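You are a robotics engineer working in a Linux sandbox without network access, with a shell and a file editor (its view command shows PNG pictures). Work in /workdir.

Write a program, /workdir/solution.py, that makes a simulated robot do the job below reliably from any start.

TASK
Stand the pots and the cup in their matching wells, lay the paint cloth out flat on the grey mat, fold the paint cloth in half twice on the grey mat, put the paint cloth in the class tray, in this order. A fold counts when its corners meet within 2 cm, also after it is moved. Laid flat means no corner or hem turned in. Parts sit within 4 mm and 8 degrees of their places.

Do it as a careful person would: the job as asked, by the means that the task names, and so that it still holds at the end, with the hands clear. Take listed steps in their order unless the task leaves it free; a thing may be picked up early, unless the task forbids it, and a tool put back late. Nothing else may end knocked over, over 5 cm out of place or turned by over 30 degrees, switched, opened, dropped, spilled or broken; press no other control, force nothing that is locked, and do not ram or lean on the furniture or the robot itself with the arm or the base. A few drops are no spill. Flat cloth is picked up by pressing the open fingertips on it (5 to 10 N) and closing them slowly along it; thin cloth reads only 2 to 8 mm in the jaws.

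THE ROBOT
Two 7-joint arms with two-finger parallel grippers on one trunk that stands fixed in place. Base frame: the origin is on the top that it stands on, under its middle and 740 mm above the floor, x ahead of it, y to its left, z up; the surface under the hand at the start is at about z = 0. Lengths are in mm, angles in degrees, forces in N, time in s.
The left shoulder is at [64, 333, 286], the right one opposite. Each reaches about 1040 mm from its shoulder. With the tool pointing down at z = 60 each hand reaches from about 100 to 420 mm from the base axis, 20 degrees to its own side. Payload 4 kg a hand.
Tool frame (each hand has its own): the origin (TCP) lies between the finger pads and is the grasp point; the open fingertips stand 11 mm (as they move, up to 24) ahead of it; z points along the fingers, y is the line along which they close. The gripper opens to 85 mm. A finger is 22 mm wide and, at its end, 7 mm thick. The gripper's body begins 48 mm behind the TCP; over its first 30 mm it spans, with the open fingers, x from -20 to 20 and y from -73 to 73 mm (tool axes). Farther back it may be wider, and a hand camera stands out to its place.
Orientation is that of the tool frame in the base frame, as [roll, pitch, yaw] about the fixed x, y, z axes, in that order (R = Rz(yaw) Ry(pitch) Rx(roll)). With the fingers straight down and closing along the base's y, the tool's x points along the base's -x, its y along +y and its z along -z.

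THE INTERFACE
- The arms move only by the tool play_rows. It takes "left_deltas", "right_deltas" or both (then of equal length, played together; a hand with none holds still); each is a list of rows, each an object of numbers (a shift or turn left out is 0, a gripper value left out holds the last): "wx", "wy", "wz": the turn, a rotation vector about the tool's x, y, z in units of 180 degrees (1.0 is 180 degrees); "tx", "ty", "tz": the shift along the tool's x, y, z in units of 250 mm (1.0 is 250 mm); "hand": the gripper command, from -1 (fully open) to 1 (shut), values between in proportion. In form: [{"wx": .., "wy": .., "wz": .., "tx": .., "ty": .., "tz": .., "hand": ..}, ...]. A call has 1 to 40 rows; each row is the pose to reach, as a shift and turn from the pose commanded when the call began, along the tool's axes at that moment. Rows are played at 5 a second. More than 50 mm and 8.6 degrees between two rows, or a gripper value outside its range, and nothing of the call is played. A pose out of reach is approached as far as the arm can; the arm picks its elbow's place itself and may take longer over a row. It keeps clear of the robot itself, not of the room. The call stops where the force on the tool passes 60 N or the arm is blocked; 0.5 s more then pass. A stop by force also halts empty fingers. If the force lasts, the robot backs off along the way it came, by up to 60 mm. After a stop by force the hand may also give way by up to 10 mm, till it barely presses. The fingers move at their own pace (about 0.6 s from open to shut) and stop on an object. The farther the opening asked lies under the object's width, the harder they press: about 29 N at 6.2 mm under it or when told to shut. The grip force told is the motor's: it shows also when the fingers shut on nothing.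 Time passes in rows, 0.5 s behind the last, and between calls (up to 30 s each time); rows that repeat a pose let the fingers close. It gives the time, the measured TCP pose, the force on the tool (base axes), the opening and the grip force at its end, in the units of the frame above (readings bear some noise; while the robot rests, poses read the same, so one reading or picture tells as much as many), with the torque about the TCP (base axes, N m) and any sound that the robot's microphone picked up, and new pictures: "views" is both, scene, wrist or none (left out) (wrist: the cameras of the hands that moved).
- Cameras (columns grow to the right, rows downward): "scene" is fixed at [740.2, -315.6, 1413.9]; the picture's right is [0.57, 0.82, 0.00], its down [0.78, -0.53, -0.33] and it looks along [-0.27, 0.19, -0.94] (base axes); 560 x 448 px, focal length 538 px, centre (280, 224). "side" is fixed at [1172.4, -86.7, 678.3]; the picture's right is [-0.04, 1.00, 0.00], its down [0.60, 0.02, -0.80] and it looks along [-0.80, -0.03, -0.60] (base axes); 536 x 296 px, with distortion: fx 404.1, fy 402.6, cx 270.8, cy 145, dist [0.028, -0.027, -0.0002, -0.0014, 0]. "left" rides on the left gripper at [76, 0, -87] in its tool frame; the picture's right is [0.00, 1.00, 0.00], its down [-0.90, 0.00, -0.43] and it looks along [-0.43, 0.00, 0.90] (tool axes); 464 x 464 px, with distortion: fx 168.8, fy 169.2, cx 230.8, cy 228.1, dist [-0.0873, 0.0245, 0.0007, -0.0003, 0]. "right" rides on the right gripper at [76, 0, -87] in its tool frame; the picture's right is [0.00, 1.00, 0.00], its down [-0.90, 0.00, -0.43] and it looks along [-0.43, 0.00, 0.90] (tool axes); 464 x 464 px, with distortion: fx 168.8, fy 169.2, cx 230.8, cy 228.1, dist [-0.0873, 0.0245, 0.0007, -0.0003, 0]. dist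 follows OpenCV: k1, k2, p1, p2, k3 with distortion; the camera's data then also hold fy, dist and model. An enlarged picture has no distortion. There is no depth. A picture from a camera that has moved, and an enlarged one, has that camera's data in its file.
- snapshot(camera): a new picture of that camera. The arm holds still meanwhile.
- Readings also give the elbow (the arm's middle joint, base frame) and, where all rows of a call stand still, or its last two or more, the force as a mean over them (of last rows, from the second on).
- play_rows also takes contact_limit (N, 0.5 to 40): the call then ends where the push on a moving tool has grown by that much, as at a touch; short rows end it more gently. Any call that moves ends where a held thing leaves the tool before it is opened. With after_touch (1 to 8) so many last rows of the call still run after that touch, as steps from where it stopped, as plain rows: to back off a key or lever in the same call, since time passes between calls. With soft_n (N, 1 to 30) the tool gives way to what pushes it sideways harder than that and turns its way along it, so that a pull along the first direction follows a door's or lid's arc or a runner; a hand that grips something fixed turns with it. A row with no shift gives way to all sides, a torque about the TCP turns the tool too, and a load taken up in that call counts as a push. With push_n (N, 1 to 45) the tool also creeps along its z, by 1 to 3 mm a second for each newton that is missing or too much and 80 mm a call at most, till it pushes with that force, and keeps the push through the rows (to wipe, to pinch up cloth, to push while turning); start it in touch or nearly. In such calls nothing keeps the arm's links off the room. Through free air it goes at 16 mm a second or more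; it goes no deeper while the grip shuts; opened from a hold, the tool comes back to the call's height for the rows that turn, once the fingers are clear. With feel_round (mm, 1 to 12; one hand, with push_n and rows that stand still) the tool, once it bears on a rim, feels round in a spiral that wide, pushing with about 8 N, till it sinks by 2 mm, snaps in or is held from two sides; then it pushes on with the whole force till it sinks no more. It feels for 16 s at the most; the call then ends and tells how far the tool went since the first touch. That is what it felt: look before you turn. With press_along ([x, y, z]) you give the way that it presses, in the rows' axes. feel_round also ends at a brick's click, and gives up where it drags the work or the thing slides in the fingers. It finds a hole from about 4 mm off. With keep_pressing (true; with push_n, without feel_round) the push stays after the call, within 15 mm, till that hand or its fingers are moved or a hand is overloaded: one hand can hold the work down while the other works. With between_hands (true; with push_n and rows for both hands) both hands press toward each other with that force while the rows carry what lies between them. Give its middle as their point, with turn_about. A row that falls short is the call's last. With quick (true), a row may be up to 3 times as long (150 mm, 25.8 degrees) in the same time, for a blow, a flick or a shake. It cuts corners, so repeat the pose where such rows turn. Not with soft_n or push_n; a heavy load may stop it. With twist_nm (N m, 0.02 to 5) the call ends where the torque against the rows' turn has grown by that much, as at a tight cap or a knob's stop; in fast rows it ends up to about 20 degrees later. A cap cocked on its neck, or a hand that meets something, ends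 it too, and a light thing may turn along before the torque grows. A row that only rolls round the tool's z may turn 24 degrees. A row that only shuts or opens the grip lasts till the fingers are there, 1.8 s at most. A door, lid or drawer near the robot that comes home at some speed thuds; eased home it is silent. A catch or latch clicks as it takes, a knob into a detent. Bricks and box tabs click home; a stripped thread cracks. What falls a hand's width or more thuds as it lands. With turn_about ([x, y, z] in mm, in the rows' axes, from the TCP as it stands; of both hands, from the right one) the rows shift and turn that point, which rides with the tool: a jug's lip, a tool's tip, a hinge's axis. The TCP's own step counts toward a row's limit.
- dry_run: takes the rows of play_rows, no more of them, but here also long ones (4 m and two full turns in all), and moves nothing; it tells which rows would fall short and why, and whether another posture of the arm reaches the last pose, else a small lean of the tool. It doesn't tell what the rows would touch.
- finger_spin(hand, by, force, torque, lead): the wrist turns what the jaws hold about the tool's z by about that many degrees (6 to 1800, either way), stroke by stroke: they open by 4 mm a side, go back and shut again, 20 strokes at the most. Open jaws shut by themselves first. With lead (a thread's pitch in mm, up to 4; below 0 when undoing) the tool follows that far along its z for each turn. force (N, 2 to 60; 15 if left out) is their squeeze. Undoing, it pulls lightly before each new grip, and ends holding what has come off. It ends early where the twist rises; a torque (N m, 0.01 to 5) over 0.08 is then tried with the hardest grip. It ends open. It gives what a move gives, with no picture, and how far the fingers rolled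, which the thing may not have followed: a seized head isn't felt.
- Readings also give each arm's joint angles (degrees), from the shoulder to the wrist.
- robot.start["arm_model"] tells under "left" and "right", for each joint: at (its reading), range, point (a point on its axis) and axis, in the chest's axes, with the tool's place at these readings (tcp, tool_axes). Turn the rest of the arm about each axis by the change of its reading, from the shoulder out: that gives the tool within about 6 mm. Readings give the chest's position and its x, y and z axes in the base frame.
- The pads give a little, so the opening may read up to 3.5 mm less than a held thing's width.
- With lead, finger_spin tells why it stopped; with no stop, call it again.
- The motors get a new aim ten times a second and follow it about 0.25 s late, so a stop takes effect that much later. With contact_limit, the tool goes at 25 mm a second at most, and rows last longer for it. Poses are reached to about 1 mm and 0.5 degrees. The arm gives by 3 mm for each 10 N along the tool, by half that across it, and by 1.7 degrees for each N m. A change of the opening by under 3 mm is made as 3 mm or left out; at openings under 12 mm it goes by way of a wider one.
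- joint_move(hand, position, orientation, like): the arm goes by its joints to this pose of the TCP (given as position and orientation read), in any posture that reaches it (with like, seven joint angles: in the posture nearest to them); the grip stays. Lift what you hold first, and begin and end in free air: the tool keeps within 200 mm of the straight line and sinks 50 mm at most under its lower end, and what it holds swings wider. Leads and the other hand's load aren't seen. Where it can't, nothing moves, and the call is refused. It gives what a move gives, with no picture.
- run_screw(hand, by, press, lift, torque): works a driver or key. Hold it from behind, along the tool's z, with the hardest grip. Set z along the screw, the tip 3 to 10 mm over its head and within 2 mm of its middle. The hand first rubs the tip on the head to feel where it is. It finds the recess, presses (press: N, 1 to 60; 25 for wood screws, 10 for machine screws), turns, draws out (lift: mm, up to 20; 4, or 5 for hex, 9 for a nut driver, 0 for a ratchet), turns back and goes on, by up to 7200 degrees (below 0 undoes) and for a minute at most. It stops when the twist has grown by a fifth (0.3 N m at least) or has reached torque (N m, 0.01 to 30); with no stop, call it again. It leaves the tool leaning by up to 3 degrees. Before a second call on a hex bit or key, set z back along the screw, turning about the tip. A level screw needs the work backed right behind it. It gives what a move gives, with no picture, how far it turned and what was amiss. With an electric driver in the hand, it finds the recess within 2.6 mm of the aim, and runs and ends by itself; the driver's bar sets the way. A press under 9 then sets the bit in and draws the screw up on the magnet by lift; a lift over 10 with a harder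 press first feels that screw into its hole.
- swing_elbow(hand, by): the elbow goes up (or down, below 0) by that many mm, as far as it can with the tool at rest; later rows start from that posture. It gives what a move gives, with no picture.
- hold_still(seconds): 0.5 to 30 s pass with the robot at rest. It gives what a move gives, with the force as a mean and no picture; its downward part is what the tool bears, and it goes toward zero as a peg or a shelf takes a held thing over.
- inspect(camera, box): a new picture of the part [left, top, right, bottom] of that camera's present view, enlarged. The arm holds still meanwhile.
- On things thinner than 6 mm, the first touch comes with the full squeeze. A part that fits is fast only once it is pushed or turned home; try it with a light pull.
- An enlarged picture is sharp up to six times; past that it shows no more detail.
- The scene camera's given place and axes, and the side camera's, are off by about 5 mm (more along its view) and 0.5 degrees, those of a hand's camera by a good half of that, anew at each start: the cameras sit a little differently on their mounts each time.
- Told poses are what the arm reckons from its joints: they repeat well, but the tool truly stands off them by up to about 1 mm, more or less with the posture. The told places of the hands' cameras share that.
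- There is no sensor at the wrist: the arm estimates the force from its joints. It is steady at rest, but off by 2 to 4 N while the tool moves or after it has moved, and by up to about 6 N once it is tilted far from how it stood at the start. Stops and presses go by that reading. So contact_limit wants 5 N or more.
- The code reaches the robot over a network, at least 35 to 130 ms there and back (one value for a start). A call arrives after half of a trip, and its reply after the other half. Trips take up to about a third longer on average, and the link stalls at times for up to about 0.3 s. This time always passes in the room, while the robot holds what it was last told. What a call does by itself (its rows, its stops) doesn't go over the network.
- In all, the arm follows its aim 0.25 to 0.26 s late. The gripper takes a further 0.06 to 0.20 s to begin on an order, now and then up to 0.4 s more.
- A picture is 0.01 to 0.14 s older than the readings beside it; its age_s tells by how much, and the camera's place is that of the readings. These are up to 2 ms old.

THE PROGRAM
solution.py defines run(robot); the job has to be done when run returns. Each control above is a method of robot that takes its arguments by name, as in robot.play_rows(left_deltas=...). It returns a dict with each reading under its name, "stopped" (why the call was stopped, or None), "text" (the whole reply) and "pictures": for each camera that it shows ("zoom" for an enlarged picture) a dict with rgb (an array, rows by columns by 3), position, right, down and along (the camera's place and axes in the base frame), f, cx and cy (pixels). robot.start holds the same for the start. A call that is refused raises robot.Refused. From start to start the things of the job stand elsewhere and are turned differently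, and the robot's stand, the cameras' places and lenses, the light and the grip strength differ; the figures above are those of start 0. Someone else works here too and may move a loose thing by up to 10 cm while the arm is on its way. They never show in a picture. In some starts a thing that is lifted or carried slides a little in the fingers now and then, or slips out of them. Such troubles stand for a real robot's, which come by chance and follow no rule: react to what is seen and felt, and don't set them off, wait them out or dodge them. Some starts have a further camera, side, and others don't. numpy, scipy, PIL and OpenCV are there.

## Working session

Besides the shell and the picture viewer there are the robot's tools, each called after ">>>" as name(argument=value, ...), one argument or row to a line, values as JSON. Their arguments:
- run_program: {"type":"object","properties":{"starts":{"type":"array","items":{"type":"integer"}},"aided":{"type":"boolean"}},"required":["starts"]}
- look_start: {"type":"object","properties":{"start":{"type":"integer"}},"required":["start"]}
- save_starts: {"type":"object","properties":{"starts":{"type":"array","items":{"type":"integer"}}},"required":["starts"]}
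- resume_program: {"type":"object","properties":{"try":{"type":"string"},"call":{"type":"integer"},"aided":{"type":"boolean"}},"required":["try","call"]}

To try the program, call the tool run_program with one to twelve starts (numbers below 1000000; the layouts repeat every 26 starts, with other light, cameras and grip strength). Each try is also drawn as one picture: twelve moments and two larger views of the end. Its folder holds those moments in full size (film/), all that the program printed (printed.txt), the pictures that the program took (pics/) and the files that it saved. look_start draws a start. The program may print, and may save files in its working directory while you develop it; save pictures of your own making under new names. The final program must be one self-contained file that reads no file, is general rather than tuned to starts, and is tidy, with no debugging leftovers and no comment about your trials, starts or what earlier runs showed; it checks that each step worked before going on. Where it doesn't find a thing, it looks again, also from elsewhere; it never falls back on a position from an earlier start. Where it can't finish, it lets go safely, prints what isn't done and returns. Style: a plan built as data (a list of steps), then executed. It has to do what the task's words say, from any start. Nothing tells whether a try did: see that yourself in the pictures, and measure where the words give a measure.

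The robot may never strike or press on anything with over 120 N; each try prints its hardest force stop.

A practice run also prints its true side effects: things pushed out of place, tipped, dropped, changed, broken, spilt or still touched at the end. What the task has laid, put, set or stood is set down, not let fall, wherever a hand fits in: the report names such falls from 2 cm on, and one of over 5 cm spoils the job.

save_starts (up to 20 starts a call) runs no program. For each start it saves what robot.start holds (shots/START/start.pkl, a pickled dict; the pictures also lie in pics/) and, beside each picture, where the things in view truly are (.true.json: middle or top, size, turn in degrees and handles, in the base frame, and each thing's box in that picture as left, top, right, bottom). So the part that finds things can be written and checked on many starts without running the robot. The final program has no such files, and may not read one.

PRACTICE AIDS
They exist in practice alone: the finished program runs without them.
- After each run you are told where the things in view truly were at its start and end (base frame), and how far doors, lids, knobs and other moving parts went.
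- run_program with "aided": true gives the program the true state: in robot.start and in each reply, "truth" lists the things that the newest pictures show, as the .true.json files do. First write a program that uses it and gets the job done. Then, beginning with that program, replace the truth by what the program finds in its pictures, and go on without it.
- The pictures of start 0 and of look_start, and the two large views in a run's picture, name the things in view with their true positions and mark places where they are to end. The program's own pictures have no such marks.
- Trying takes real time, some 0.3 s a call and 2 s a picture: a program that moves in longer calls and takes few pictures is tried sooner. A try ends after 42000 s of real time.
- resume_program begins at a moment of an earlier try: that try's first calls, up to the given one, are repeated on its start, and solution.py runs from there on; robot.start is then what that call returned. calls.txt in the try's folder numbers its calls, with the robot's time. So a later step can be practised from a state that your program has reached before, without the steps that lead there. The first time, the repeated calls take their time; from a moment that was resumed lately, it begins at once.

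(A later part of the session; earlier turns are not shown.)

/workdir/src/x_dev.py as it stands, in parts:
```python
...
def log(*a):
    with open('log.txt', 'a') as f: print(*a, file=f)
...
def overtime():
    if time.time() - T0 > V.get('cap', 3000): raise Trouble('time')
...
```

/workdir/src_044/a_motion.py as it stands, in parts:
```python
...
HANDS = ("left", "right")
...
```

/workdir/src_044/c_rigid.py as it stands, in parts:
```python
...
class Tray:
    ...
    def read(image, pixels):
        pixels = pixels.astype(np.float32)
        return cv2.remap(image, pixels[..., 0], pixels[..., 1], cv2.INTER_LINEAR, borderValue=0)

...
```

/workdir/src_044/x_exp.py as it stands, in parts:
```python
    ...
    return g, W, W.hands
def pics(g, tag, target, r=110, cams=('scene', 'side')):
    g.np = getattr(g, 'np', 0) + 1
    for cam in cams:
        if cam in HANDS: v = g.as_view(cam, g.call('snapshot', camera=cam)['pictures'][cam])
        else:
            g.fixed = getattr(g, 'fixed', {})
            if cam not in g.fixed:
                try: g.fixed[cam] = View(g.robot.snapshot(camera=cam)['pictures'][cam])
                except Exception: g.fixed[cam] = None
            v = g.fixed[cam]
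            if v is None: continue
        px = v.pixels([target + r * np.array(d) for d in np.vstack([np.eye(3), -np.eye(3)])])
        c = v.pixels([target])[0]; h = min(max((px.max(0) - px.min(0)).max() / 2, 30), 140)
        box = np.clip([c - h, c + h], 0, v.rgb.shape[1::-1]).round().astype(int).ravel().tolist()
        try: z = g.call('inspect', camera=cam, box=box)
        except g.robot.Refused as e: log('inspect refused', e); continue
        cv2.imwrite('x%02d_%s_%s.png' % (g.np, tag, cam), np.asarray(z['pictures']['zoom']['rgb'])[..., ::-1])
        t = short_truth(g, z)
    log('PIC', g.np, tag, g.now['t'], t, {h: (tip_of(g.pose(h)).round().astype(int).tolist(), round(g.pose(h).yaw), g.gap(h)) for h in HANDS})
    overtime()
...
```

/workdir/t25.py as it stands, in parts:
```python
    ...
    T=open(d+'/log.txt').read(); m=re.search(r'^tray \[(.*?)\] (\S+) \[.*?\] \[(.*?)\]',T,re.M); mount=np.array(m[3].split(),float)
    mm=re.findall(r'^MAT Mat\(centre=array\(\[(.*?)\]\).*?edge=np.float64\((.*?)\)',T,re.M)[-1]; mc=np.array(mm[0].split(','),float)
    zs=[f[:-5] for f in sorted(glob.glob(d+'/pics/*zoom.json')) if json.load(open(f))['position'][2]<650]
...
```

>>> run_program(
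  starts=[122,125,104,106,107,113,114,115,116,118,119,123],
  aided=true,
)

```text
start 122: the program ran to its end; ended at 454 s after 194 calls; force stops 0; side effects: paint cloth is still touched; picture: runs/046_start122/film.png
truly, at the start (base frame, mm): white class paint pot middle [448.0, -122.0, 22.0], turned -71.0 degrees; yellow class paint pot middle [294.0, -128.0, 22.0], turned -163.0 degrees; red class paint pot middle [646.0, -128.0, 22.0], turned -31.0 degrees; blue class paint pot middle [113.0, -55.0, 22.0], turned 63.0 degrees; black class paint pot middle [189.0, -129.0, 22.0], turned -2.0 degrees; green rinsing cup middle [524.0, -144.0, 30.0], turned -100.0 degrees; paint cloth middle [250.0, -332.0, 20.0], its own corners [[264.0, -335.0, 1.0], [164.0, -405.0, 3.0], [328.0, -386.0, 1.0], [283.0, -177.0, 1.0]], 29% lying open; grey mat top [410.0, 170.0, 0.0], turned -90.0 degrees; class tray top [522.0, -312.0, 6.0], turned -90.0 degrees; class tray middle [495.0, -312.0, 10.0], turned -90.0 degrees
truly, at the end (base frame, mm): white class paint pot middle [407.0, -219.0, 28.0], turned -66.0 degrees; yellow class paint pot middle [408.0, -256.0, 28.0], turned -161.0 degrees; red class paint pot middle [409.0, -294.0, 28.0], turned -29.0 degrees; blue class paint pot middle [410.0, -333.0, 28.0], turned 53.0 degrees; black class paint pot middle [410.0, -371.0, 28.0], turned 26.0 degrees; green rinsing cup middle [413.0, -413.0, 36.0], turned -97.0 degrees; paint cloth middle [507.0, 124.0, 8.0], its own corners [[623.0, 322.0, 1.0], [616.0, -75.0, 1.0], [389.0, -75.0, 1.0], [398.0, 321.0, 10.0]], 85% lying open; grey mat top [410.0, 170.0, 0.0], turned -90.0 degrees; class tray top [528.0, -316.0, 6.0], turned -89.0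 degrees; folded teal t-shirt middle [530.0, 547.0, 10.0], turned -91.0 degrees; folded teal t-shirt middle [531.0, 555.0, 31.0], turned -89.0 degrees; class tray middle [501.0, -316.0, 10.0], turned -89.0 degrees; teal t-shirt middle [275.0, 563.0, 31.0], its own corners (two of the hem, then the upper outer ends) [[197.0, 556.0, 1.0], [269.0, 566.0, 1.0], [325.0, 462.0, 1.0], [221.0, 638.0, 1.0]], the middle of its top edge [359.0, 539.0, 5.0], 20% lying open

start 125: the program ran to its end; ended at 333 s after 146 calls; force stops 0; side effects: paint cloth is still touched; picture: runs/046_start125/film.png
truly, at the start (base frame, mm): white class paint pot middle [408.0, -102.0, 22.0], turned 156.0 degrees; yellow class paint pot middle [278.0, -139.0, 22.0], turned -175.0 degrees; red class paint pot middle [215.0, -132.0, 22.0], turned -16.0 degrees; blue class paint pot middle [98.0, 71.0, 22.0], turned 92.0 degrees; black class paint pot middle [63.0, -128.0, 22.0], turned -95.0 degrees; green rinsing cup middle [530.0, -71.0, 30.0], turned 68.0 degrees; paint cloth middle [255.0, -342.0, 21.0], its own corners [[277.0, -334.0, 1.0], [199.0, -407.0, 2.0], [338.0, -402.0, 1.0], [274.0, -196.0, 1.0]], 29% lying open; grey mat top [410.0, 220.0, 0.0], turned -90.0 degrees; class tray top [522.0, -262.0, 6.0], turned -90.0 degrees; class tray middle [495.0, -262.0, 10.0], turned -90.0 degrees
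truly, at the end (base frame, mm): white class paint pot middle [403.0, -161.0, 28.0], turned 156.0 degrees; yellow class paint pot middle [402.0, -200.0, 28.0], turned -175.0 degrees; red class paint pot middle [402.0, -238.0, 28.0], turned 33.0 degrees; blue class paint pot middle [403.0, -277.0, 28.0], turned 93.0 degrees; black class paint pot middle [402.0, -314.0, 28.0], turned -65.0 degrees; green rinsing cup middle [406.0, -357.0, 36.0], turned 67.0 degrees; paint cloth middle [498.0, 162.0, 8.0], its own corners [[389.0, 362.0, 1.0], [384.0, -34.0, 9.0], [609.0, -37.0, 1.0], [614.0, 358.0, 1.0]], 86% lying open; grey mat top [410.0, 220.0, 0.0], turned -90.0 degrees; class tray top [522.0, -262.0, 6.0], turned -90.0 degrees; class tray middle [495.0, -262.0, 10.0], turned -90.0 degrees; folded teal t-shirt middle [530.0, 597.0, 10.0], turned -91.0 degrees; folded teal t-shirt middle [531.0, 605.0, 31.0], turned -89.0 degrees; teal t-shirt middle [275.0, 613.0, 31.0], its own corners (two of the hem, then the upper outer ends) [[197.0, 606.0, 1.0], [269.0, 616.0, 1.0], [325.0, 512.0, 1.0], [221.0, 688.0, 1.0]], the middle of its top edge [359.0, 589.0, 5.0], 20% lying open

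start 104: the program ran to its end; ended at 294 s after 127 calls; force stops 0; side effects: paint cloth is still touched; picture: runs/046_start104/film.png
truly, at the start (base frame, mm): white class paint pot middle [245.0, -245.0, 22.0], turned -40.0 degrees; yellow class paint pot middle [120.0, -74.0, 22.0], turned -73.0 degrees; red class paint pot middle [442.0, -197.0, 22.0], turned -99.0 degrees; blue class paint pot middle [374.0, -181.0, 22.0], turned -54.0 degrees; black class paint pot middle [283.0, -163.0, 22.0], turned -77.0 degrees; green rinsing cup middle [539.0, -170.0, 30.0], turned -109.0 degrees; paint cloth middle [259.0, -411.0, 21.0], its own corners [[284.0, -421.0, 1.0], [195.0, -478.0, 1.0], [350.0, -474.0, 1.0], [284.0, -260.0, 2.0]], 28% lying open; grey mat top [410.0, 120.0, 0.0], turned -90.0 degrees; class tray top [522.0, -362.0, 6.0], turned -90.0 degrees; class tray middle [495.0, -362.0, 10.0], turned -90.0 degrees
truly, at the end (base frame, mm): white class paint pot middle [402.0, -263.0, 28.0], turned -10.0 degrees; yellow class paint pot middle [402.0, -301.0, 28.0], turned -74.0 degrees; red class paint pot middle [402.0, -339.0, 28.0], turned -99.0 degrees; blue class paint pot middle [402.0, -376.0, 28.0], turned -53.0 degrees; black class paint pot middle [402.0, -415.0, 28.0], turned -77.0 degrees; green rinsing cup middle [404.0, -457.0, 36.0], turned -110.0 degrees; paint cloth middle [501.0, 91.0, 8.0], its own corners [[611.0, 293.0, 1.0], [619.0, -104.0, 1.0], [391.0, -108.0, 12.0], [387.0, 284.0, 1.0]], 84% lying open; grey mat top [410.0, 120.0, 0.0], turned -90.0 degrees; class tray top [522.0, -362.0, 6.0], turned -90.0 degrees; folded teal t-shirt middle [530.0, 497.0, 10.0], turned -91.0 degrees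; folded teal t-shirt middle [531.0, 505.0, 31.0], turned -89.0 degrees; class tray middle [495.0, -362.0, 10.0], turned -90.0 degrees; teal t-shirt middle [275.0, 513.0, 31.0], its own corners (two of the hem, then the upper outer ends) [[197.0, 506.0, 1.0], [269.0, 516.0, 1.0], [325.0, 412.0, 1.0], [221.0, 588.0, 1.0]], the middle of its top edge [359.0, 489.0, 5.0], 20% lying open

start 106: the program ran to its end; ended at 322 s after 146 calls; force stops 0; side effects: paint cloth is still touched; picture: runs/046_start106/film.png
truly, at the start (base frame, mm): white class paint pot middle [363.0, -70.0, 22.0], turned -87.0 degrees; yellow class paint pot middle [197.0, -161.0, 22.0], turned -43.0 degrees; red class paint pot middle [608.0, -68.0, 22.0], turned -25.0 degrees; blue class paint pot middle [234.0, -65.0, 22.0], turned -83.0 degrees; black class paint pot middle [296.0, -84.0, 22.0], turned -132.0 degrees; green rinsing cup middle [521.0, -66.0, 30.0], turned -178.0 degrees; paint cloth middle [229.0, -322.0, 22.0], its own corners [[240.0, -328.0, 1.0], [128.0, -376.0, 2.0], [305.0, -412.0, 1.0], [307.0, -189.0, 1.0]], 29% lying open; grey mat top [410.0, 220.0, 0.0], turned -90.0 degrees; class tray top [522.0, -262.0, 6.0], turned -90.0 degrees; class tray middle [495.0, -262.0, 10.0], turned -90.0 degrees
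truly, at the end (base frame, mm): white class paint pot middle [404.0, -163.0, 28.0], turned -87.0 degrees; yellow class paint pot middle [402.0, -200.0, 28.0], turned -43.0 degrees; red class paint pot middle [403.0, -239.0, 28.0], turned -25.0 degrees; blue class paint pot middle [404.0, -276.0, 28.0], turned -82.0 degrees; black class paint pot middle [402.0, -314.0, 28.0], turned -162.0 degrees; green rinsing cup middle [405.0, -356.0, 36.0], turned -178.0 degrees; paint cloth middle [498.0, 189.0, 8.0], its own corners [[384.0, 388.0, 1.0], [384.0, -9.0, 3.0], [611.0, -10.0, 1.0], [611.0, 385.0, 1.0]], 87% lying open; grey mat top [410.0, 220.0, 0.0], turned -90.0 degrees; class tray top [522.0, -262.0, 6.0], turned -90.0 degrees; folded teal t-shirt middle [530.0, 597.0, 10.0], turned -91.0 degrees; folded teal t-shirt middle [531.0, 605.0, 31.0], turned -89.0 degrees; class tray middle [495.0, -262.0, 10.0], turned -90.0 degrees; teal t-shirt middle [275.0, 613.0, 31.0], its own corners (two of the hem, then the upper outer ends) [[197.0, 606.0, 1.0], [269.0, 616.0, 1.0], [325.0, 512.0, 1.0], [221.0, 688.0, 1.0]], the middle of its top edge [359.0, 589.0, 5.0], 20% lying open

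start 107: the program ran to its end; ended at 519 s after 213 calls; force stops 0; side effects: paint cloth is still touched; picture: runs/046_start107/film.png
truly, at the start (base frame, mm): white class paint pot middle [342.0, -130.0, 22.0], turned -105.0 degrees; yellow class paint pot middle [73.0, -154.0, 22.0], turned -101.0 degrees; red class paint pot middle [458.0, -115.0, 22.0], turned -161.0 degrees; blue class paint pot middle [124.0, -137.0, 22.0], turned 76.0 degrees; black class paint pot middle [286.0, -152.0, 22.0], turned -176.0 degrees; green rinsing cup middle [217.0, -177.0, 30.0], turned 157.0 degrees; paint cloth middle [261.0, -328.0, 20.0], its own corners [[278.0, -332.0, 2.0], [193.0, -413.0, 1.0], [354.0, -360.0, 1.0], [282.0, -171.0, 1.0]], 29% lying open; grey mat top [410.0, 170.0, 0.0], turned -90.0 degrees; class tray top [522.0, -312.0, 6.0], turned -90.0 degrees; class tray middle [495.0, -312.0, 10.0], turned -90.0 degrees
truly, at the end (base frame, mm): white class paint pot middle [402.0, -210.0, 28.0], turned -106.0 degrees; yellow class paint pot middle [401.0, -248.0, 28.0], turned -92.0 degrees; red class paint pot middle [401.0, -286.0, 28.0], turned -163.0 degrees; blue class paint pot middle [403.0, -324.0, 28.0], turned 116.0 degrees; black class paint pot middle [401.0, -363.0, 28.0], turned -157.0 degrees; green rinsing cup middle [402.0, -404.0, 36.0], turned 176.0 degrees; paint cloth middle [494.0, 132.0, 8.0], its own corners [[382.0, 330.0, 1.0], [381.0, -63.0, 5.0], [608.0, -68.0, 1.0], [607.0, 328.0, 1.0]], 85% lying open; grey mat top [410.0, 170.0, 0.0], turned -90.0 degrees; class tray top [521.0, -311.0, 6.0], turned -90.0 degrees; folded teal t-shirt middle [530.0, 547.0, 10.0], turned -91.0 degrees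; folded teal t-shirt middle [531.0, 555.0, 31.0], turned -89.0 degrees; class tray middle [494.0, -311.0, 10.0], turned -90.0 degrees; teal t-shirt middle [275.0, 563.0, 31.0], its own corners (two of the hem, then the upper outer ends) [[197.0, 556.0, 1.0], [269.0, 566.0, 1.0], [325.0, 462.0, 1.0], [221.0, 638.0, 1.0]], the middle of its top edge [359.0, 539.0, 5.0], 20% lying open

start 113: the program ran to its end; ended at 596 s after 247 calls; force stops 0; side effects: paint cloth is still touched; picture: runs/046_start113/film.png
truly, at the start (base frame, mm): white class paint pot middle [310.0, -127.0, 22.0], turned -57.0 degrees; yellow class paint pot middle [156.0, -267.0, 22.0], turned -111.0 degrees; red class paint pot middle [145.0, 9.0, 22.0], turned -158.0 degrees; blue class paint pot middle [82.0, -86.0, 22.0], turned -102.0 degrees; black class paint pot middle [247.0, -118.0, 22.0], turned -139.0 degrees; green rinsing cup middle [426.0, -130.0, 30.0], turned -177.0 degrees; paint cloth middle [253.0, -362.0, 23.0], its own corners [[279.0, -360.0, 1.0], [191.0, -430.0, 1.0], [328.0, -426.0, 13.0], [289.0, -217.0, 1.0]], 27% lying open; grey mat top [410.0, 170.0, 0.0], turned -90.0 degrees; class tray top [522.0, -312.0, 6.0], turned -90.0 degrees; class tray middle [495.0, -312.0, 10.0], turned -90.0 degrees
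truly, at the end (base frame, mm): white class paint pot middle [403.0, -212.0, 28.0], turned -57.0 degrees; yellow class paint pot middle [403.0, -251.0, 28.0], turned -82.0 degrees; red class paint pot middle [403.0, -288.0, 28.0], turned -138.0 degrees; blue class paint pot middle [403.0, -326.0, 28.0], turned -82.0 degrees; black class paint pot middle [403.0, -364.0, 28.0], turned -89.0 degrees; green rinsing cup middle [405.0, -405.0, 36.0], turned -176.0 degrees; paint cloth middle [505.0, 141.0, 8.0], its own corners [[623.0, -57.0, 1.0], [616.0, 336.0, 1.0], [391.0, 338.0, 9.0], [393.0, -57.0, 1.0]], 87% lying open; grey mat top [410.0, 170.0, 0.0], turned -90.0 degrees; class tray top [522.0, -312.0, 6.0], turned -90.0 degrees; folded teal t-shirt middle [530.0, 547.0, 10.0], turned -91.0 degrees; folded teal t-shirt middle [531.0, 555.0, 31.0], turned -89.0 degrees; class tray middle [495.0, -312.0, 10.0], turned -90.0 degrees; teal t-shirt middle [274.0, 563.0, 31.0], its own corners (two of the hem, then the upper outer ends) [[197.0, 556.0, 1.0], [269.0, 566.0, 1.0], [325.0, 462.0, 1.0], [220.0, 638.0, 1.0]], the middle of its top edge [359.0, 539.0, 5.0], 20% lying open

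start 114: the program ran to its end; ended at 972 s after 398 calls; force stops 0; side effects: paint cloth is still touched; picture: runs/046_start114/film.png
truly, at the start (base frame, mm): white class paint pot middle [304.0, -75.0, 22.0], turned -164.0 degrees; yellow class paint pot middle [88.0, -228.0, 22.0], turned 54.0 degrees; red class paint pot middle [368.0, -106.0, 22.0], turned -90.0 degrees; blue class paint pot middle [160.0, -71.0, 22.0], turned -90.0 degrees; black class paint pot middle [67.0, -90.0, 22.0], turned 82.0 degrees; green rinsing cup middle [496.0, -70.0, 30.0], turned -102.0 degrees; paint cloth middle [210.0, -327.0, 22.0], its own corners [[234.0, -326.0, 1.0], [135.0, -421.0, 1.0], [302.0, -382.0, 1.0], [250.0, -173.0, 2.0]], 30% lying open; grey mat top [360.0, 220.0, 0.0], turned -90.0 degrees; class tray top [472.0, -262.0, 6.0], turned -90.0 degrees; class tray middle [445.0, -262.0, 10.0], turned -90.0 degrees
truly, at the end (base frame, mm): white class paint pot middle [352.0, -162.0, 28.0], turned -169.0 degrees; yellow class paint pot middle [351.0, -200.0, 28.0], turned 63.0 degrees; red class paint pot middle [351.0, -237.0, 28.0], turned -90.0 degrees; blue class paint pot middle [351.0, -275.0, 28.0], turned -90.0 degrees; black class paint pot middle [352.0, -314.0, 28.0], turned 100.0 degrees; green rinsing cup middle [353.0, -355.0, 36.0], turned -39.0 degrees; paint cloth middle [452.0, 156.0, 8.0], its own corners [[568.0, 353.0, 1.0], [562.0, -41.0, 1.0], [333.0, -44.0, 1.0], [343.0, 353.0, 1.0]], 84% lying open; grey mat top [360.0, 220.0, 0.0], turned -90.0 degrees; class tray top [471.0, -262.0, 6.0], turned -90.0 degrees; class tray middle [444.0, -262.0, 10.0], turned -90.0 degrees; folded teal t-shirt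 middle [480.0, 597.0, 10.0], turned -91.0 degrees; folded teal t-shirt middle [481.0, 605.0, 31.0], turned -89.0 degrees; teal t-shirt middle [225.0, 613.0, 31.0], its own corners (two of the hem, then the upper outer ends) [[147.0, 606.0, 1.0], [219.0, 616.0, 1.0], [275.0, 512.0, 1.0], [171.0, 688.0, 1.0]], the middle of its top edge [309.0, 589.0, 5.0], 20% lying open

start 115: the program ran to its end; ended at 416 s after 175 calls; force stops 0; side effects: paint cloth is still touched; picture: runs/046_start115/film.png
truly, at the start (base frame, mm): white class paint pot middle [115.0, -137.0, 22.0], turned -19.0 degrees; yellow class paint pot middle [14.0, -86.0, 22.0], turned -24.0 degrees; red class paint pot middle [420.0, -83.0, 22.0], turned 83.0 degrees; blue class paint pot middle [90.0, 0.0, 22.0], turned -8.0 degrees; black class paint pot middle [180.0, -76.0, 22.0], turned -1.0 degrees; green rinsing cup middle [533.0, -60.0, 30.0], turned -131.0 degrees; paint cloth middle [219.0, -315.0, 21.0], its own corners [[231.0, -313.0, 1.0], [136.0, -396.0, 5.0], [316.0, -341.0, 1.0], [229.0, -156.0, 1.0]], 27% lying open; grey mat top [360.0, 220.0, 0.0], turned -90.0 degrees; class tray top [472.0, -262.0, 6.0], turned -90.0 degrees; class tray middle [445.0, -262.0, 10.0], turned -90.0 degrees
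truly, at the end (base frame, mm): white class paint pot middle [352.0, -160.0, 28.0], turned -50.0 degrees; yellow class paint pot middle [351.0, -199.0, 28.0], turned -46.0 degrees; red class paint pot middle [350.0, -237.0, 28.0], turned 81.0 degrees; blue class paint pot middle [350.0, -275.0, 28.0], turned 140.0 degrees; black class paint pot middle [350.0, -313.0, 28.0], turned -1.0 degrees; green rinsing cup middle [352.0, -356.0, 36.0], turned -132.0 degrees; paint cloth middle [454.0, 179.0, 8.0], its own corners [[574.0, 377.0, 1.0], [562.0, -20.0, 1.0], [335.0, -17.0, 5.0], [349.0, 379.0, 1.0]], 86% lying open; grey mat top [360.0, 220.0, 0.0], turned -90.0 degrees; class tray top [470.0, -262.0, 6.0], turned -90.0 degrees; folded teal t-shirt middle [480.0, 597.0, 10.0], turned -91.0 degrees; folded teal t-shirt middle [481.0, 605.0, 31.0], turned -89.0 degrees; class tray middle [443.0, -262.0, 10.0], turned -90.0 degrees; teal t-shirt middle [225.0, 613.0, 31.0], its own corners (two of the hem, then the upper outer ends) [[147.0, 606.0, 1.0], [219.0, 616.0, 1.0], [275.0, 512.0, 1.0], [171.0, 688.0, 1.0]], the middle of its top edge [309.0, 589.0, 5.0], 20% lying open

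start 116: the program ran to its end; ended at 623 s after 267 calls; force stops 0; side effects: paint cloth is still touched; picture: runs/046_start116/film.png
truly, at the start (base frame, mm): white class paint pot middle [406.0, -148.0, 22.0], turned -89.0 degrees; yellow class paint pot middle [183.0, -264.0, 22.0], turned -12.0 degrees; red class paint pot middle [466.0, -110.0, 22.0], turned -59.0 degrees; blue class paint pot middle [95.0, -57.0, 22.0], turned -180.0 degrees; black class paint pot middle [175.0, -114.0, 22.0], turned 29.0 degrees; green rinsing cup middle [630.0, -115.0, 30.0], turned 100.0 degrees; paint cloth middle [250.0, -387.0, 23.0], its own corners [[271.0, -391.0, 1.0], [174.0, -449.0, 1.0], [324.0, -468.0, 1.0], [300.0, -241.0, 1.0]], 27% lying open; grey mat top [410.0, 170.0, 0.0], turned -90.0 degrees; class tray top [522.0, -312.0, 6.0], turned -90.0 degrees; class tray middle [495.0, -312.0, 10.0], turned -90.0 degrees
truly, at the end (base frame, mm): white class paint pot middle [405.0, -211.0, 28.0], turned -89.0 degrees; yellow class paint pot middle [405.0, -250.0, 28.0], turned 47.0 degrees; red class paint pot middle [405.0, -287.0, 28.0], turned -61.0 degrees; blue class paint pot middle [405.0, -325.0, 28.0], turned 119.0 degrees; black class paint pot middle [405.0, -363.0, 28.0], turned 28.0 degrees; green rinsing cup middle [406.0, -405.0, 36.0], turned 97.0 degrees; paint cloth middle [502.0, 142.0, 8.0], its own corners [[387.0, 339.0, 1.0], [389.0, -58.0, 1.0], [614.0, -56.0, 1.0], [617.0, 340.0, 1.0]], 85% lying open; grey mat top [410.0, 170.0, 0.0], turned -90.0 degrees; class tray top [523.0, -312.0, 6.0], turned -90.0 degrees; folded teal t-shirt middle [530.0, 547.0, 10.0], turned -91.0 degrees; folded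 teal t-shirt middle [531.0, 555.0, 31.0], turned -89.0 degrees; class tray middle [496.0, -312.0, 10.0], turned -90.0 degrees; teal t-shirt middle [274.0, 563.0, 31.0], its own corners (two of the hem, then the upper outer ends) [[197.0, 556.0, 1.0], [269.0, 566.0, 1.0], [325.0, 462.0, 1.0], [220.0, 638.0, 1.0]], the middle of its top edge [359.0, 539.0, 5.0], 20% lying open

start 118: the program ran to its end; ended at 288 s after 125 calls; force stops 0; side effects: paint cloth is still touched; picture: runs/046_start118/film.png
truly, at the start (base frame, mm): white class paint pot middle [248.0, -104.0, 22.0], turned -104.0 degrees; yellow class paint pot middle [99.0, 8.0, 22.0], turned 123.0 degrees; red class paint pot middle [583.0, -64.0, 22.0], turned 140.0 degrees; blue class paint pot middle [56.0, -115.0, 22.0], turned 112.0 degrees; black class paint pot middle [377.0, -100.0, 22.0], turned 39.0 degrees; green rinsing cup middle [450.0, -64.0, 30.0], turned -70.0 degrees; paint cloth middle [210.0, -329.0, 24.0], its own corners [[220.0, -322.0, 1.0], [125.0, -390.0, 4.0], [284.0, -358.0, 1.0], [265.0, -178.0, 1.0]], 28% lying open; grey mat top [360.0, 220.0, 0.0], turned -90.0 degrees; class tray top [472.0, -262.0, 6.0], turned -90.0 degrees; class tray middle [445.0, -262.0, 10.0], turned -90.0 degrees
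truly, at the end (base frame, mm): white class paint pot middle [355.0, -164.0, 28.0], turned -104.0 degrees; yellow class paint pot middle [355.0, -202.0, 28.0], turned -157.0 degrees; red class paint pot middle [355.0, -239.0, 28.0], turned 139.0 degrees; blue class paint pot middle [355.0, -278.0, 28.0], turned 153.0 degrees; black class paint pot middle [355.0, -315.0, 28.0], turned 39.0 degrees; green rinsing cup middle [358.0, -357.0, 36.0], turned -70.0 degrees; paint cloth middle [457.0, 181.0, 8.0], its own corners [[574.0, 378.0, 1.0], [567.0, -18.0, 1.0], [342.0, -15.0, 1.0], [346.0, 381.0, 1.0]], 86% lying open; grey mat top [360.0, 220.0, 0.0], turned -90.0 degrees; class tray top [474.0, -263.0, 6.0], turned -90.0 degrees; folded teal t-shirt middle [480.0, 597.0, 10.0], turned -91.0 degrees; folded teal t-shirt middle [481.0, 605.0, 31.0], turned -89.0 degrees; class tray middle [447.0, -263.0, 10.0], turned -90.0 degrees; teal t-shirt middle [225.0, 613.0, 31.0], its own corners (two of the hem, then the upper outer ends) [[147.0, 606.0, 1.0], [219.0, 616.0, 1.0], [275.0, 512.0, 1.0], [171.0, 688.0, 1.0]], the middle of its top edge [309.0, 589.0, 5.0], 20% lying open

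start 119: the program ran to its end; ended at 1072 s after 541 calls; force stops 0; side effects: none; picture: runs/046_start119/film.png
truly, at the start (base frame, mm): white class paint pot middle [195.0, -310.0, 22.0], turned -137.0 degrees; yellow class paint pot middle [62.0, -104.0, 22.0], turned -33.0 degrees; red class paint pot middle [135.0, -85.0, 22.0], turned 97.0 degrees; blue class paint pot middle [244.0, -156.0, 22.0], turned -112.0 degrees; black class paint pot middle [561.0, -119.0, 22.0], turned -37.0 degrees; green rinsing cup middle [378.0, -140.0, 30.0], turned -85.0 degrees; paint cloth middle [262.0, -329.0, 19.0], its own corners [[285.0, -328.0, 1.0], [197.0, -439.0, 3.0], [343.0, -396.0, 1.0], [261.0, -169.0, 1.0]], 29% lying open; grey mat top [410.0, 170.0, 0.0], turned -90.0 degrees; class tray top [522.0, -312.0, 6.0], turned -90.0 degrees; class tray middle [495.0, -312.0, 10.0], turned -90.0 degrees
truly, at the end (base frame, mm): white class paint pot middle [528.0, -43.0, 22.0], turned -113.0 degrees; yellow class paint pot middle [402.0, -250.0, 28.0], turned -6.0 degrees; red class paint pot middle [401.0, -290.0, 28.0], turned 97.0 degrees; blue class paint pot middle [401.0, -327.0, 28.0], turned -113.0 degrees; black class paint pot middle [402.0, -366.0, 28.0], turned -33.0 degrees; green rinsing cup middle [399.0, -418.0, 39.0], turned -22.0 degrees; paint cloth middle [262.0, -329.0, 19.0], its own corners [[285.0, -328.0, 1.0], [195.0, -439.0, 3.0], [342.0, -397.0, 1.0], [261.0, -169.0, 1.0]], 29% lying open; grey mat top [410.0, 170.0, 0.0], turned -90.0 degrees; class tray top [521.0, -313.0, 6.0], turned -90.0 degrees; class tray middle [494.0, -313.0, 10.0], turned -90.0 degrees; teal t-shirt middle [275.0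, 563.0, 31.0], its own corners (two of the hem, then the upper outer ends) [[197.0, 556.0, 1.0], [269.0, 566.0, 1.0], [325.0, 462.0, 1.0], [221.0, 638.0, 1.0]], the middle of its top edge [359.0, 539.0, 5.0], 20% lying open; folded teal t-shirt middle [531.0, 555.0, 31.0], turned -89.0 degrees; folded teal t-shirt middle [530.0, 547.0, 10.0], turned -91.0 degrees
Stopped: the white pot isn't in its well. Not done: stand the white pot in its well; find the grey mat; lay the cloth flat on the mat; fold the cloth once; fold the cloth a second time; put the cloth in the tray; see that the pots and the cup still stand in their wells

start 123: the program ran to its end; ended at 498 s after 212 calls; force stops 0; side effects: paint cloth is still touched; picture: runs/046_start123/film.png
truly, at the start (base frame, mm): white class paint pot middle [280.0, -138.0, 22.0], turned 28.0 degrees; yellow class paint pot middle [57.0, -222.0, 22.0], turned -150.0 degrees; red class paint pot middle [207.0, -137.0, 22.0], turned 24.0 degrees; blue class paint pot middle [171.0, -209.0, 22.0], turned 180.0 degrees; black class paint pot middle [118.0, -144.0, 22.0], turned -113.0 degrees; green rinsing cup middle [423.0, -142.0, 30.0], turned -164.0 degrees; paint cloth middle [195.0, -394.0, 22.0], its own corners [[220.0, -406.0, 1.0], [117.0, -490.0, -2.0], [285.0, -447.0, 1.0], [233.0, -244.0, 1.0]], 27% lying open; grey mat top [360.0, 170.0, 0.0], turned -90.0 degrees; class tray top [472.0, -312.0, 6.0], turned -90.0 degrees; class tray middle [445.0, -312.0, 10.0], turned -90.0 degrees
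truly, at the end (base frame, mm): white class paint pot middle [355.0, -214.0, 28.0], turned 27.0 degrees; yellow class paint pot middle [354.0, -250.0, 28.0], turned -140.0 degrees; red class paint pot middle [355.0, -289.0, 28.0], turned 45.0 degrees; blue class paint pot middle [355.0, -327.0, 28.0], turned -170.0 degrees; black class paint pot middle [356.0, -365.0, 28.0], turned -113.0 degrees; green rinsing cup middle [358.0, -407.0, 36.0], turned -165.0 degrees; paint cloth middle [458.0, 123.0, 8.0], its own corners [[563.0, 325.0, 1.0], [577.0, -70.0, 1.0], [351.0, -83.0, 1.0], [337.0, 312.0, 1.0]], 85% lying open; grey mat top [360.0, 170.0, 0.0], turned -90.0 degrees; class tray top [474.0, -313.0, 6.0], turned -90.0 degrees; folded teal t-shirt middle [480.0, 547.0, 10.0], turned -91.0 degrees; folded teal t-shirt middle [481.0, 555.0, 31.0], turned -89.0 degrees; class tray middle [447.0, -313.0, 10.0], turned -90.0 degrees; teal t-shirt middle [225.0, 563.0, 31.0], its own corners (two of the hem, then the upper outer ends) [[147.0, 556.0, 1.0], [219.0, 566.0, 1.0], [275.0, 462.0, 1.0], [171.0, 638.0, 1.0]], the middle of its top edge [309.0, 539.0, 5.0], 20% lying open
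```

```bash
cd /workdir; python3 st.py 046 | cut -c1-330; tail -n 14 runs/046_start104/log.txt | cut -c1-220
```

```text
104: pots@127 pR3.3 pL3.0 S378 pR3.0 S378 
   FLAT#5@277 pL3.0/R3.0 UnboundLocalError: cannot access local variable 't' where it END 293.9 2044
106: pots@125 pL2.8 pR4.4 S438 pL4.4 S366 pL3.7/R8.1 S381 
   FLAT#7@306 pL2.8/R3.2 UnboundLocalError: cannot access local variable 't' where it END 321.8 2167
107: pots@148 pL3.7 pR4.3 S401 pL5.3/R2.8 S228 pL3.1 S439 pL8.4/R3.1 S264 pL2.5/R2.8 S252 pL3.1/R2.8 S382 
   FLAT#13@502 pL2.8/R2.8 UnboundLocalError: cannot access local variable 't' where it END 518.3 3615
113: pots@140 pL6.3 pR3.3 S313 pL3.3 S387 pL3.3/R3.3 S265 pL12.5/R4.0 S243 pL3.3/R3.3 S256 pL3.3/R4.0 S261 pL9.6/R2.6 S379 
   FLAT#15@578 pL3.3/R2.6 UnboundLocalError: cannot access local variable 't' where it END 595.8 4173
114: pots@310 pL2.8 pR4.5 S419 pL3.1/R2.5 S244 
   FLAT#6@450 pR2.8/L2.8 F#7[10,3,10,2](395,395,400) pR0.3 !lost SETBACK
   F#8[-38,16,14,18](390,390,394) pL3.9 !noway !noway !noway pL4.5 !noway !noway !noway pL2.8 pR2.8 S411 pL3.1 pR5.9 S360 pL2.5 pR10.4 S440 pR2.5 S370 
   FLAT#27@955 pL2.8/R2.8 UnboundLocalError: cannot access local variable 't' where it END 972.1 6872
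115: pots@249 pL2.3 pR2.3 S398 pL2.3 S371 
   FLAT#5@389 pL2.3/R2.6 UnboundLocalError: cannot access local variable 't' where it END 415.6 2225
116: pots@260 pL4.9 pR2.8 S307 pL2.8 S439 pL2.8 pR11.2 S438 pL2.8 pR3.1 S403 pR3.8 S385 
   FLAT#14@607 pL3.1/R2.8 UnboundLocalError: cannot access local variable 't' where it END 623.2 4039
118: pots@140 pL4.8 pR6.8 S438 pL4.0 S378 
   FLAT#5@271 pL4.0/R2.4 UnboundLocalError: cannot access local variable 't' where it END 288.2 1952
119: TROUBLE the white pot isn't in its well AttributeError: 'NoneType' object has no attribute 'centre' END 1071.6 3714
122: pots@226 pL2.9 pR4.3 S439 pL2.9 pR4.0 S438 pR3.6 S371 
   FLAT#8@437 pL2.9/R2.9 UnboundLocalError: cannot access local variable 't' where it END 454.0 2684
123: pots@157 pL4.8 pR2.9 S319 pL2.4 S331 pR2.9 pL3.5 S371 pL4.0/R2.9 S371 !noway pL2.4 S426 pR2.9 S371 
   FLAT#13@481 pL2.9/R2.9 UnboundLocalError: cannot access local variable 't' where it END 497.5 3797
125: pots@132 pL3.2 pR3.2 S398 pL4.4 S374 pL2.8/R2.8 S376 
   FLAT#8@317 pL2.8/R2.8 UnboundLocalError: cannot access local variable 't' where it END 332.4 2232
    self.fold(FIRST_FOLD)
    ~~~~~~~~~^^^^^^^^^^^^
  File "solution.py", line 2025, in fold
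    peek(self, "foldlift", at(ends[1] + back, 35), 70)  #D
    ~~~~^^^^^^^^^^^^^^^^^^^^^^^^^^^^^^^^^^^^^^^^^^^^^^
  File "solution.py", line 2124, in peek
    pics(W.rig, tag, target, r, V['cams'].get(tag, V['cams'][None]))
    ~~~~^^^^^^^^^^^^^^^^^^^^^^^^^^^^^^^^^^^^^^^^^^^^^^^^^^^^^^^^^^^^
  File "solution.py", line 2170, in pics
    log('PIC', g.np, tag, g.now['t'], t, {h: (tip_of(g.pose(h)).round().astype(int).tolist(), round(g.pose(h).yaw), g.gap(h)) for h in HANDS})
                                      ^
UnboundLocalError: cannot access local variable 't' where it is not associated with a value

END 293.9 2044
```

```bash
cd /workdir; python3 - <<'E'
p='src/x_exp.py'; s=open(p).read()
s=s.replace("def pics(g, tag, target, r=110, cams=('scene', 'side')):\n    g.np = getattr(g, 'np', 0) + 1\n","def pics(g, *a):\n    try: pics_(g, *a)\n    except Exception as e: log('pics failed', repr(e))\n    overtime()\ndef pics_(g, tag, target, r=110, cams=('scene', 'side')):\n    g.np = getattr(g, 'np', 0) + 1; t = None\n")
s=s.replace("for h in HANDS})\n    overtime()\n","for h in HANDS})\n")
open(p,'w').write(s)
E
grep -v "^     \.\|^       !\|dry:\|tray check\|  dots" runs/046_start119/log.txt | cut -c1-190 | sed 's/, /,/g; s/np.float64//g' | head -120
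```

```text
VARIANT {'rounds': 30,'cap': 7200,'hin': 20,'drag': 40,'up': 20,'hover': 6,'hover2': 8,'lz': 18,'vend': 0,'same': False}
survey cup [ 374. -139.] 0.98 [378.0,-140.0,30.0]
survey red pot [140. -85.] 0.89 [135.0,-85.0,22.0]
survey black pot [ 554. -118.] 1.15 [561.0,-119.0,22.0]
survey yellow pot [  65. -100.] 0.77 [62.0,-104.0,22.0]
survey white pot [ 191. -307.] 0.9 [195.0,-310.0,22.0]
survey blue pot [ 242. -154.] 0.96 [244.0,-156.0,22.0]
tray [ 493.57 -312.76] -0.45 ['black','blue','red','yellow','white'] [ 1.91 -3.56 -2.8  -0.23 -0.38 -0.06] 0.30691284194193713
DONE find the tray and its wells 20.4
  try right 270 0 0 13 Goal(point=array([ 402.83807278,-405.44993755,  52.        ]),yaw=269.54718258335515,slope=0,in_well=True) 0.3
  sight cup 0.99 [ 375.9 -138.9   30. ] 1.1 [378.0,-140.0,30.0]
  over goal [ 402.8 -405.4   52. ] [404.0,-406.0,59.0]
  insert height 2.3
  seated? cup [-1.  1.] 0.78 [403.0,-406.0,36.0]
STOOD cup 37.5 empty: [('black',0.87),('blue',0.81),('red',0.7),('yellow',0.62),('white',0.47)]
DONE stand the cup in its well 37.5
  try right 270 0 0 13 Goal(point=array([ 401.16690306,-363.83543057,  36.        ]),yaw=269.54718258335515,slope=0,in_well=True) 0.0
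  sight black pot 0.97 [ 559.3 -119.    22. ] 1.48 [561.0,-119.0,22.0]
  over goal [ 401.2 -363.8   36. ] [402.0,-365.0,52.0]
  insert height 1.9
  seated? black pot [0.6 0.6] 1.34 [402.0,-364.0,28.0]
STOOD black pot 54.1 empty: []
DONE stand the black pot in its well 54.1
  try right 270 -16 0 13 Goal(point=array([ 400.63912191,-325.01605085,  36.        ]),yaw=269.1318597195653,slope=0,in_well=True) 8.7
  sight blue pot 0.94 [ 242.4 -155.3   22. ] 1.42 [244.0,-156.0,22.0]
  over goal [ 400.6 -325.    36. ] [399.0,-326.0,54.0]
  insert height 1.8
  seated? blue pot [-1.2  0.8] 1.3 [401.0,-326.0,28.0]
STOOD blue pot 78.7 empty: []
DONE stand the blue pot in its well 78.7
  try right 270 -8 0 13 Goal(point=array([ 402.,-287.,  36.]),yaw=270.0,slope=0,in_well=True) 7.2
  sight red pot 0.94 [133.4 -84.8  22. ] 1.3 [135.0,-85.0,22.0]
  over goal [ 402. -287.   36.] [401.0,-289.0,52.0]
  insert height 2.13
  seated? red pot [ 0.9 -0.4] 1.22 [401.0,-288.0,28.0]
STOOD red pot 98.0 empty: []
DONE stand the red pot in its well 98.0
  try right 240 -8 0 13 Goal(point=array([ 401.62718511,-249.07522124,  36.        ]),yaw=268.9045682963682,slope=0,in_well=True) 20.8
  sight yellow pot 0.94 [  60.  -102.9   22. ] 1.08 [62.0,-104.0,22.0]
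  over goal [ 401.6 -249.1   36. ] [401.0,-249.0,52.0]
  insert height 1.83
  seated? yellow pot [ 1.1 -0.1] 1.07 [402.0,-249.0,28.0]
STOOD yellow pot 119.2 empty: []
DONE stand the yellow pot in its well 119.2
  try right 220 -32 0 21 Goal(point=array([ 398.72129087,-401.04744165,  36.        ]),yaw=268.9045682963682,slope=0,in_well=True) 28.2
  sight white pot 0.75 [ 194.1 -308.6   22. ] 0.92 [195.0,-310.0,22.0]
  over goal [ 398.7 -401.    36. ] [399.0,-402.0,111.0]
  insert height 39.79
  insert failed
  over goal [437.6 -39.9  30. ] [436.0,-41.0,82.0]
  examine white pot 3 Lie(centre=array([436.1344955 ,-40.22664542, 21.58145843]),axis=array([ 0.01883617,-0.00276426, 0.99981876]),score=0.9806755277075844) [438.0,-41.0,22.0]
  try right 90 0 0 13 Goal(point=array([ 398.72129087,-401.04744165,  36.        ]),yaw=88.90456829636818,slope=0,in_well=True) 2.2
  over goal [ 398.7 -401.    36. ] [402.0,-402.0,87.0]
  insert height 56.9
  insert failed
  over goal [527.6 -41.6  30. ] [527.0,-41.0,82.0]
  examine white pot 3 Lie(centre=array([526.35225926,-42.40992773, 22.06908084]),axis=array([0.0010476 ,0.02163582,0.99976537]),score=1.1903609163621887) [528.0,-42.0,22.0]
  try right 270 0 0 13 Goal(point=array([ 398.72129087,-401.04744165,  36.        ]),yaw=268.9045682963682,slope=0,in_well=True) 2.1
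  over goal [ 398.7 -401.    36. ] [400.0,-401.0,83.0]
  insert height 55.9
  insert failed
  over goal [527.6 -41.6  30. ] [529.0,-42.0,81.0]
  examine white pot 3 Lie(centre=array([526.06425461,-45.93631546, 21.8656381 ]),axis=array([0.00448634,0.0071062 ,0.99996469]),score=1.1369852421671534) [528.0,-46.0,22.0]
  try right 90 0 0 13 Goal(point=array([ 398.72129087,-401.04744165,  36.        ]),yaw=88.90456829636818,slope=0,in_well=True) 1.0
  over goal [ 398.7 -401.    36. ] [400.0,-402.0,83.0]
  insert height 55.9
  insert failed
  over goal [527.6 -41.6  30. ] [528.0,-43.0,81.0]
  examine white pot 3 Lie(centre=array([526.79537218,-42.89304558, 21.83886267]),axis=array([-0.00581144, 0.01743722, 0.99983107]),score=1.2039467491062006) [528.0,-43.0,22.0]
  try right 270 0 0 13 Goal(point=array([ 398.72129087,-401.04744165,  36.        ]),yaw=268.9045682963682,slope=0,in_well=True) 2.2
  over goal [ 398.7 -401.    36. ] [397.0,-399.0,82.0]
  insert height 56.0
  insert failed
  over goal [527.6 -41.6  30. ] [529.0,-41.0,83.0]
  examine white pot 3 Lie(centre=array([526.06283215,-40.13433657, 21.91746337]),axis=array([0.00248125,0.01656878,0.99985965]),score=1.1510199043377973) [528.0,-40.0,22.0]
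  try right 90 0 0 13 Goal(point=array([ 398.72129087,-401.04744165,  36.        ]),yaw=88.90456829636818,slope=0,in_well=True) 1.0
  over goal [ 398.7 -401.    36. ] [399.0,-400.0,83.0]
  insert height 55.5
  insert failed
  over goal [527.6 -41.6  30. ] [528.0,-43.0,82.0]
  examine white pot 3 Lie(centre=array([527.17534051,-40.7622151 , 21.79527622]),axis=array([-0.00886471, 0.01242878, 0.99988346]),score=1.183093498673843) [529.0,-41.0,22.0]
  try right 270 0 0 13 Goal(point=array([ 398.72129087,-401.04744165,  36.        ]),yaw=268.9045682963682,slope=0,in_well=True) 2.2
  over goal [ 398.7 -401.    36. ] [398.0,-401.0,82.0]
  insert height 56.9
  insert failed
  over goal [527.6 -41.6  30. ] [528.0,-42.0,81.0]
  examine white pot 3 Lie(centre=array([526.18693705,-40.73274081, 22.09441755]),axis=array([0.00354104,0.01269721,0.99991312]),score=1.1481839823357525) [528.0,-41.0,22.0]
  try right 90 0 0 13 Goal(point=array([ 398.72129087,-401.04744165,  36.        ]),yaw=88.90456829636818,slope=0,in_well=True) 1.0
  over goal [ 398.7 -401.    36. ] [399.0,-402.0,83.0]
  insert height 56.3
  insert failed
  over goal [527.6 -41.6  30. ] [527.0,-42.0,84.0]
  examine white pot 3 Lie(centre=array([527.08038659,-42.27116522, 21.84909681]),axis=array([ 2.94219466e-03,-7.32928455e-04, 9.99995403e-01]),score=1.1558278816912246) [529.0,-43.0,
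  try right 270 0 0 13 Goal(point=array([ 398.72129087,-401.04744165,  36.        ]),yaw=268.9045682963682,slope=0,in_well=True) 2.2
  over goal [ 398.7 -401.    36. ] [398.0,-401.0,83.0]
  insert height 56.4
  insert failed
  over goal [527.6 -41.6  30. ] [529.0,-41.0,82.0]
  examine white pot 3 Lie(centre=array([526.35309873,-40.55710059, 21.89938511]),axis=array([-5.78863812e-04,-1.33104135e-02, 9.99911245e-01]),score=1.133730779112552) [528.0,-41.0,2
  try right 90 0 0 13 Goal(point=array([ 398.72129087,-401.04744165,  36.        ]),yaw=88.90456829636818,slope=0,in_well=True) 0.9
  over goal [ 398.7 -401.    36. ] [399.0,-402.0,84.0]
  insert height 55.5
  insert failed
  over goal [527.6 -41.6  30. ] [528.0,-42.0,84.0]
  examine white pot 3 Lie(centre=array([525.71091294,-42.85925858, 22.01386159]),axis=array([2.34550269e-04,1.39659994e-02,9.99902443e-01]),score=1.1860786901861797) [527.0,-43.0,22.
  try right 270 0 0 13 Goal(point=array([ 398.72129087,-401.04744165,  36.        ]),yaw=268.9045682963682,slope=0,in_well=True) 2.2
  over goal [ 398.7 -401.    36. ] [400.0,-401.0,83.0]
  insert height 56.4
  insert failed
  over goal [527.6 -41.6  30. ] [528.0,-42.0,82.0]
  examine white pot 3 Lie(centre=array([526.29676531,-40.51279203, 22.04303892]),axis=array([0.00262951,0.00885207,0.99995736]),score=1.1520665356839646) [528.0,-41.0,22.0]
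  try right 90 0 0 13 Goal(point=array([ 398.72129087,-401.04744165,  36.        ]),yaw=88.90456829636818,slope=0,in_well=True) 1.0
  over goal [ 398.7 -401.    36. ] [398.0,-401.0,83.0]
  insert height 57.0
  insert failed
  over goal [527.6 -41.6  30. ] [529.0,-41.0,84.0]
  examine white pot 3 Lie(centre=array([526.85771746,-41.46454392, 21.63244168]),axis=array([1.34706343e-02,6.39285904e-04,9.99909063e-01]),score=1.202125224186538) [528.0,-42.0,22.0
  try right 270 0 0 13 Goal(point=array([ 398.72129087,-401.04744165,  36.        ]),yaw=268.9045682963682,slope=0,in_well=True) 2.2
  over goal [ 398.7 -401.    36. ] [400.0,-402.0,83.0]
  insert height 56.0
```

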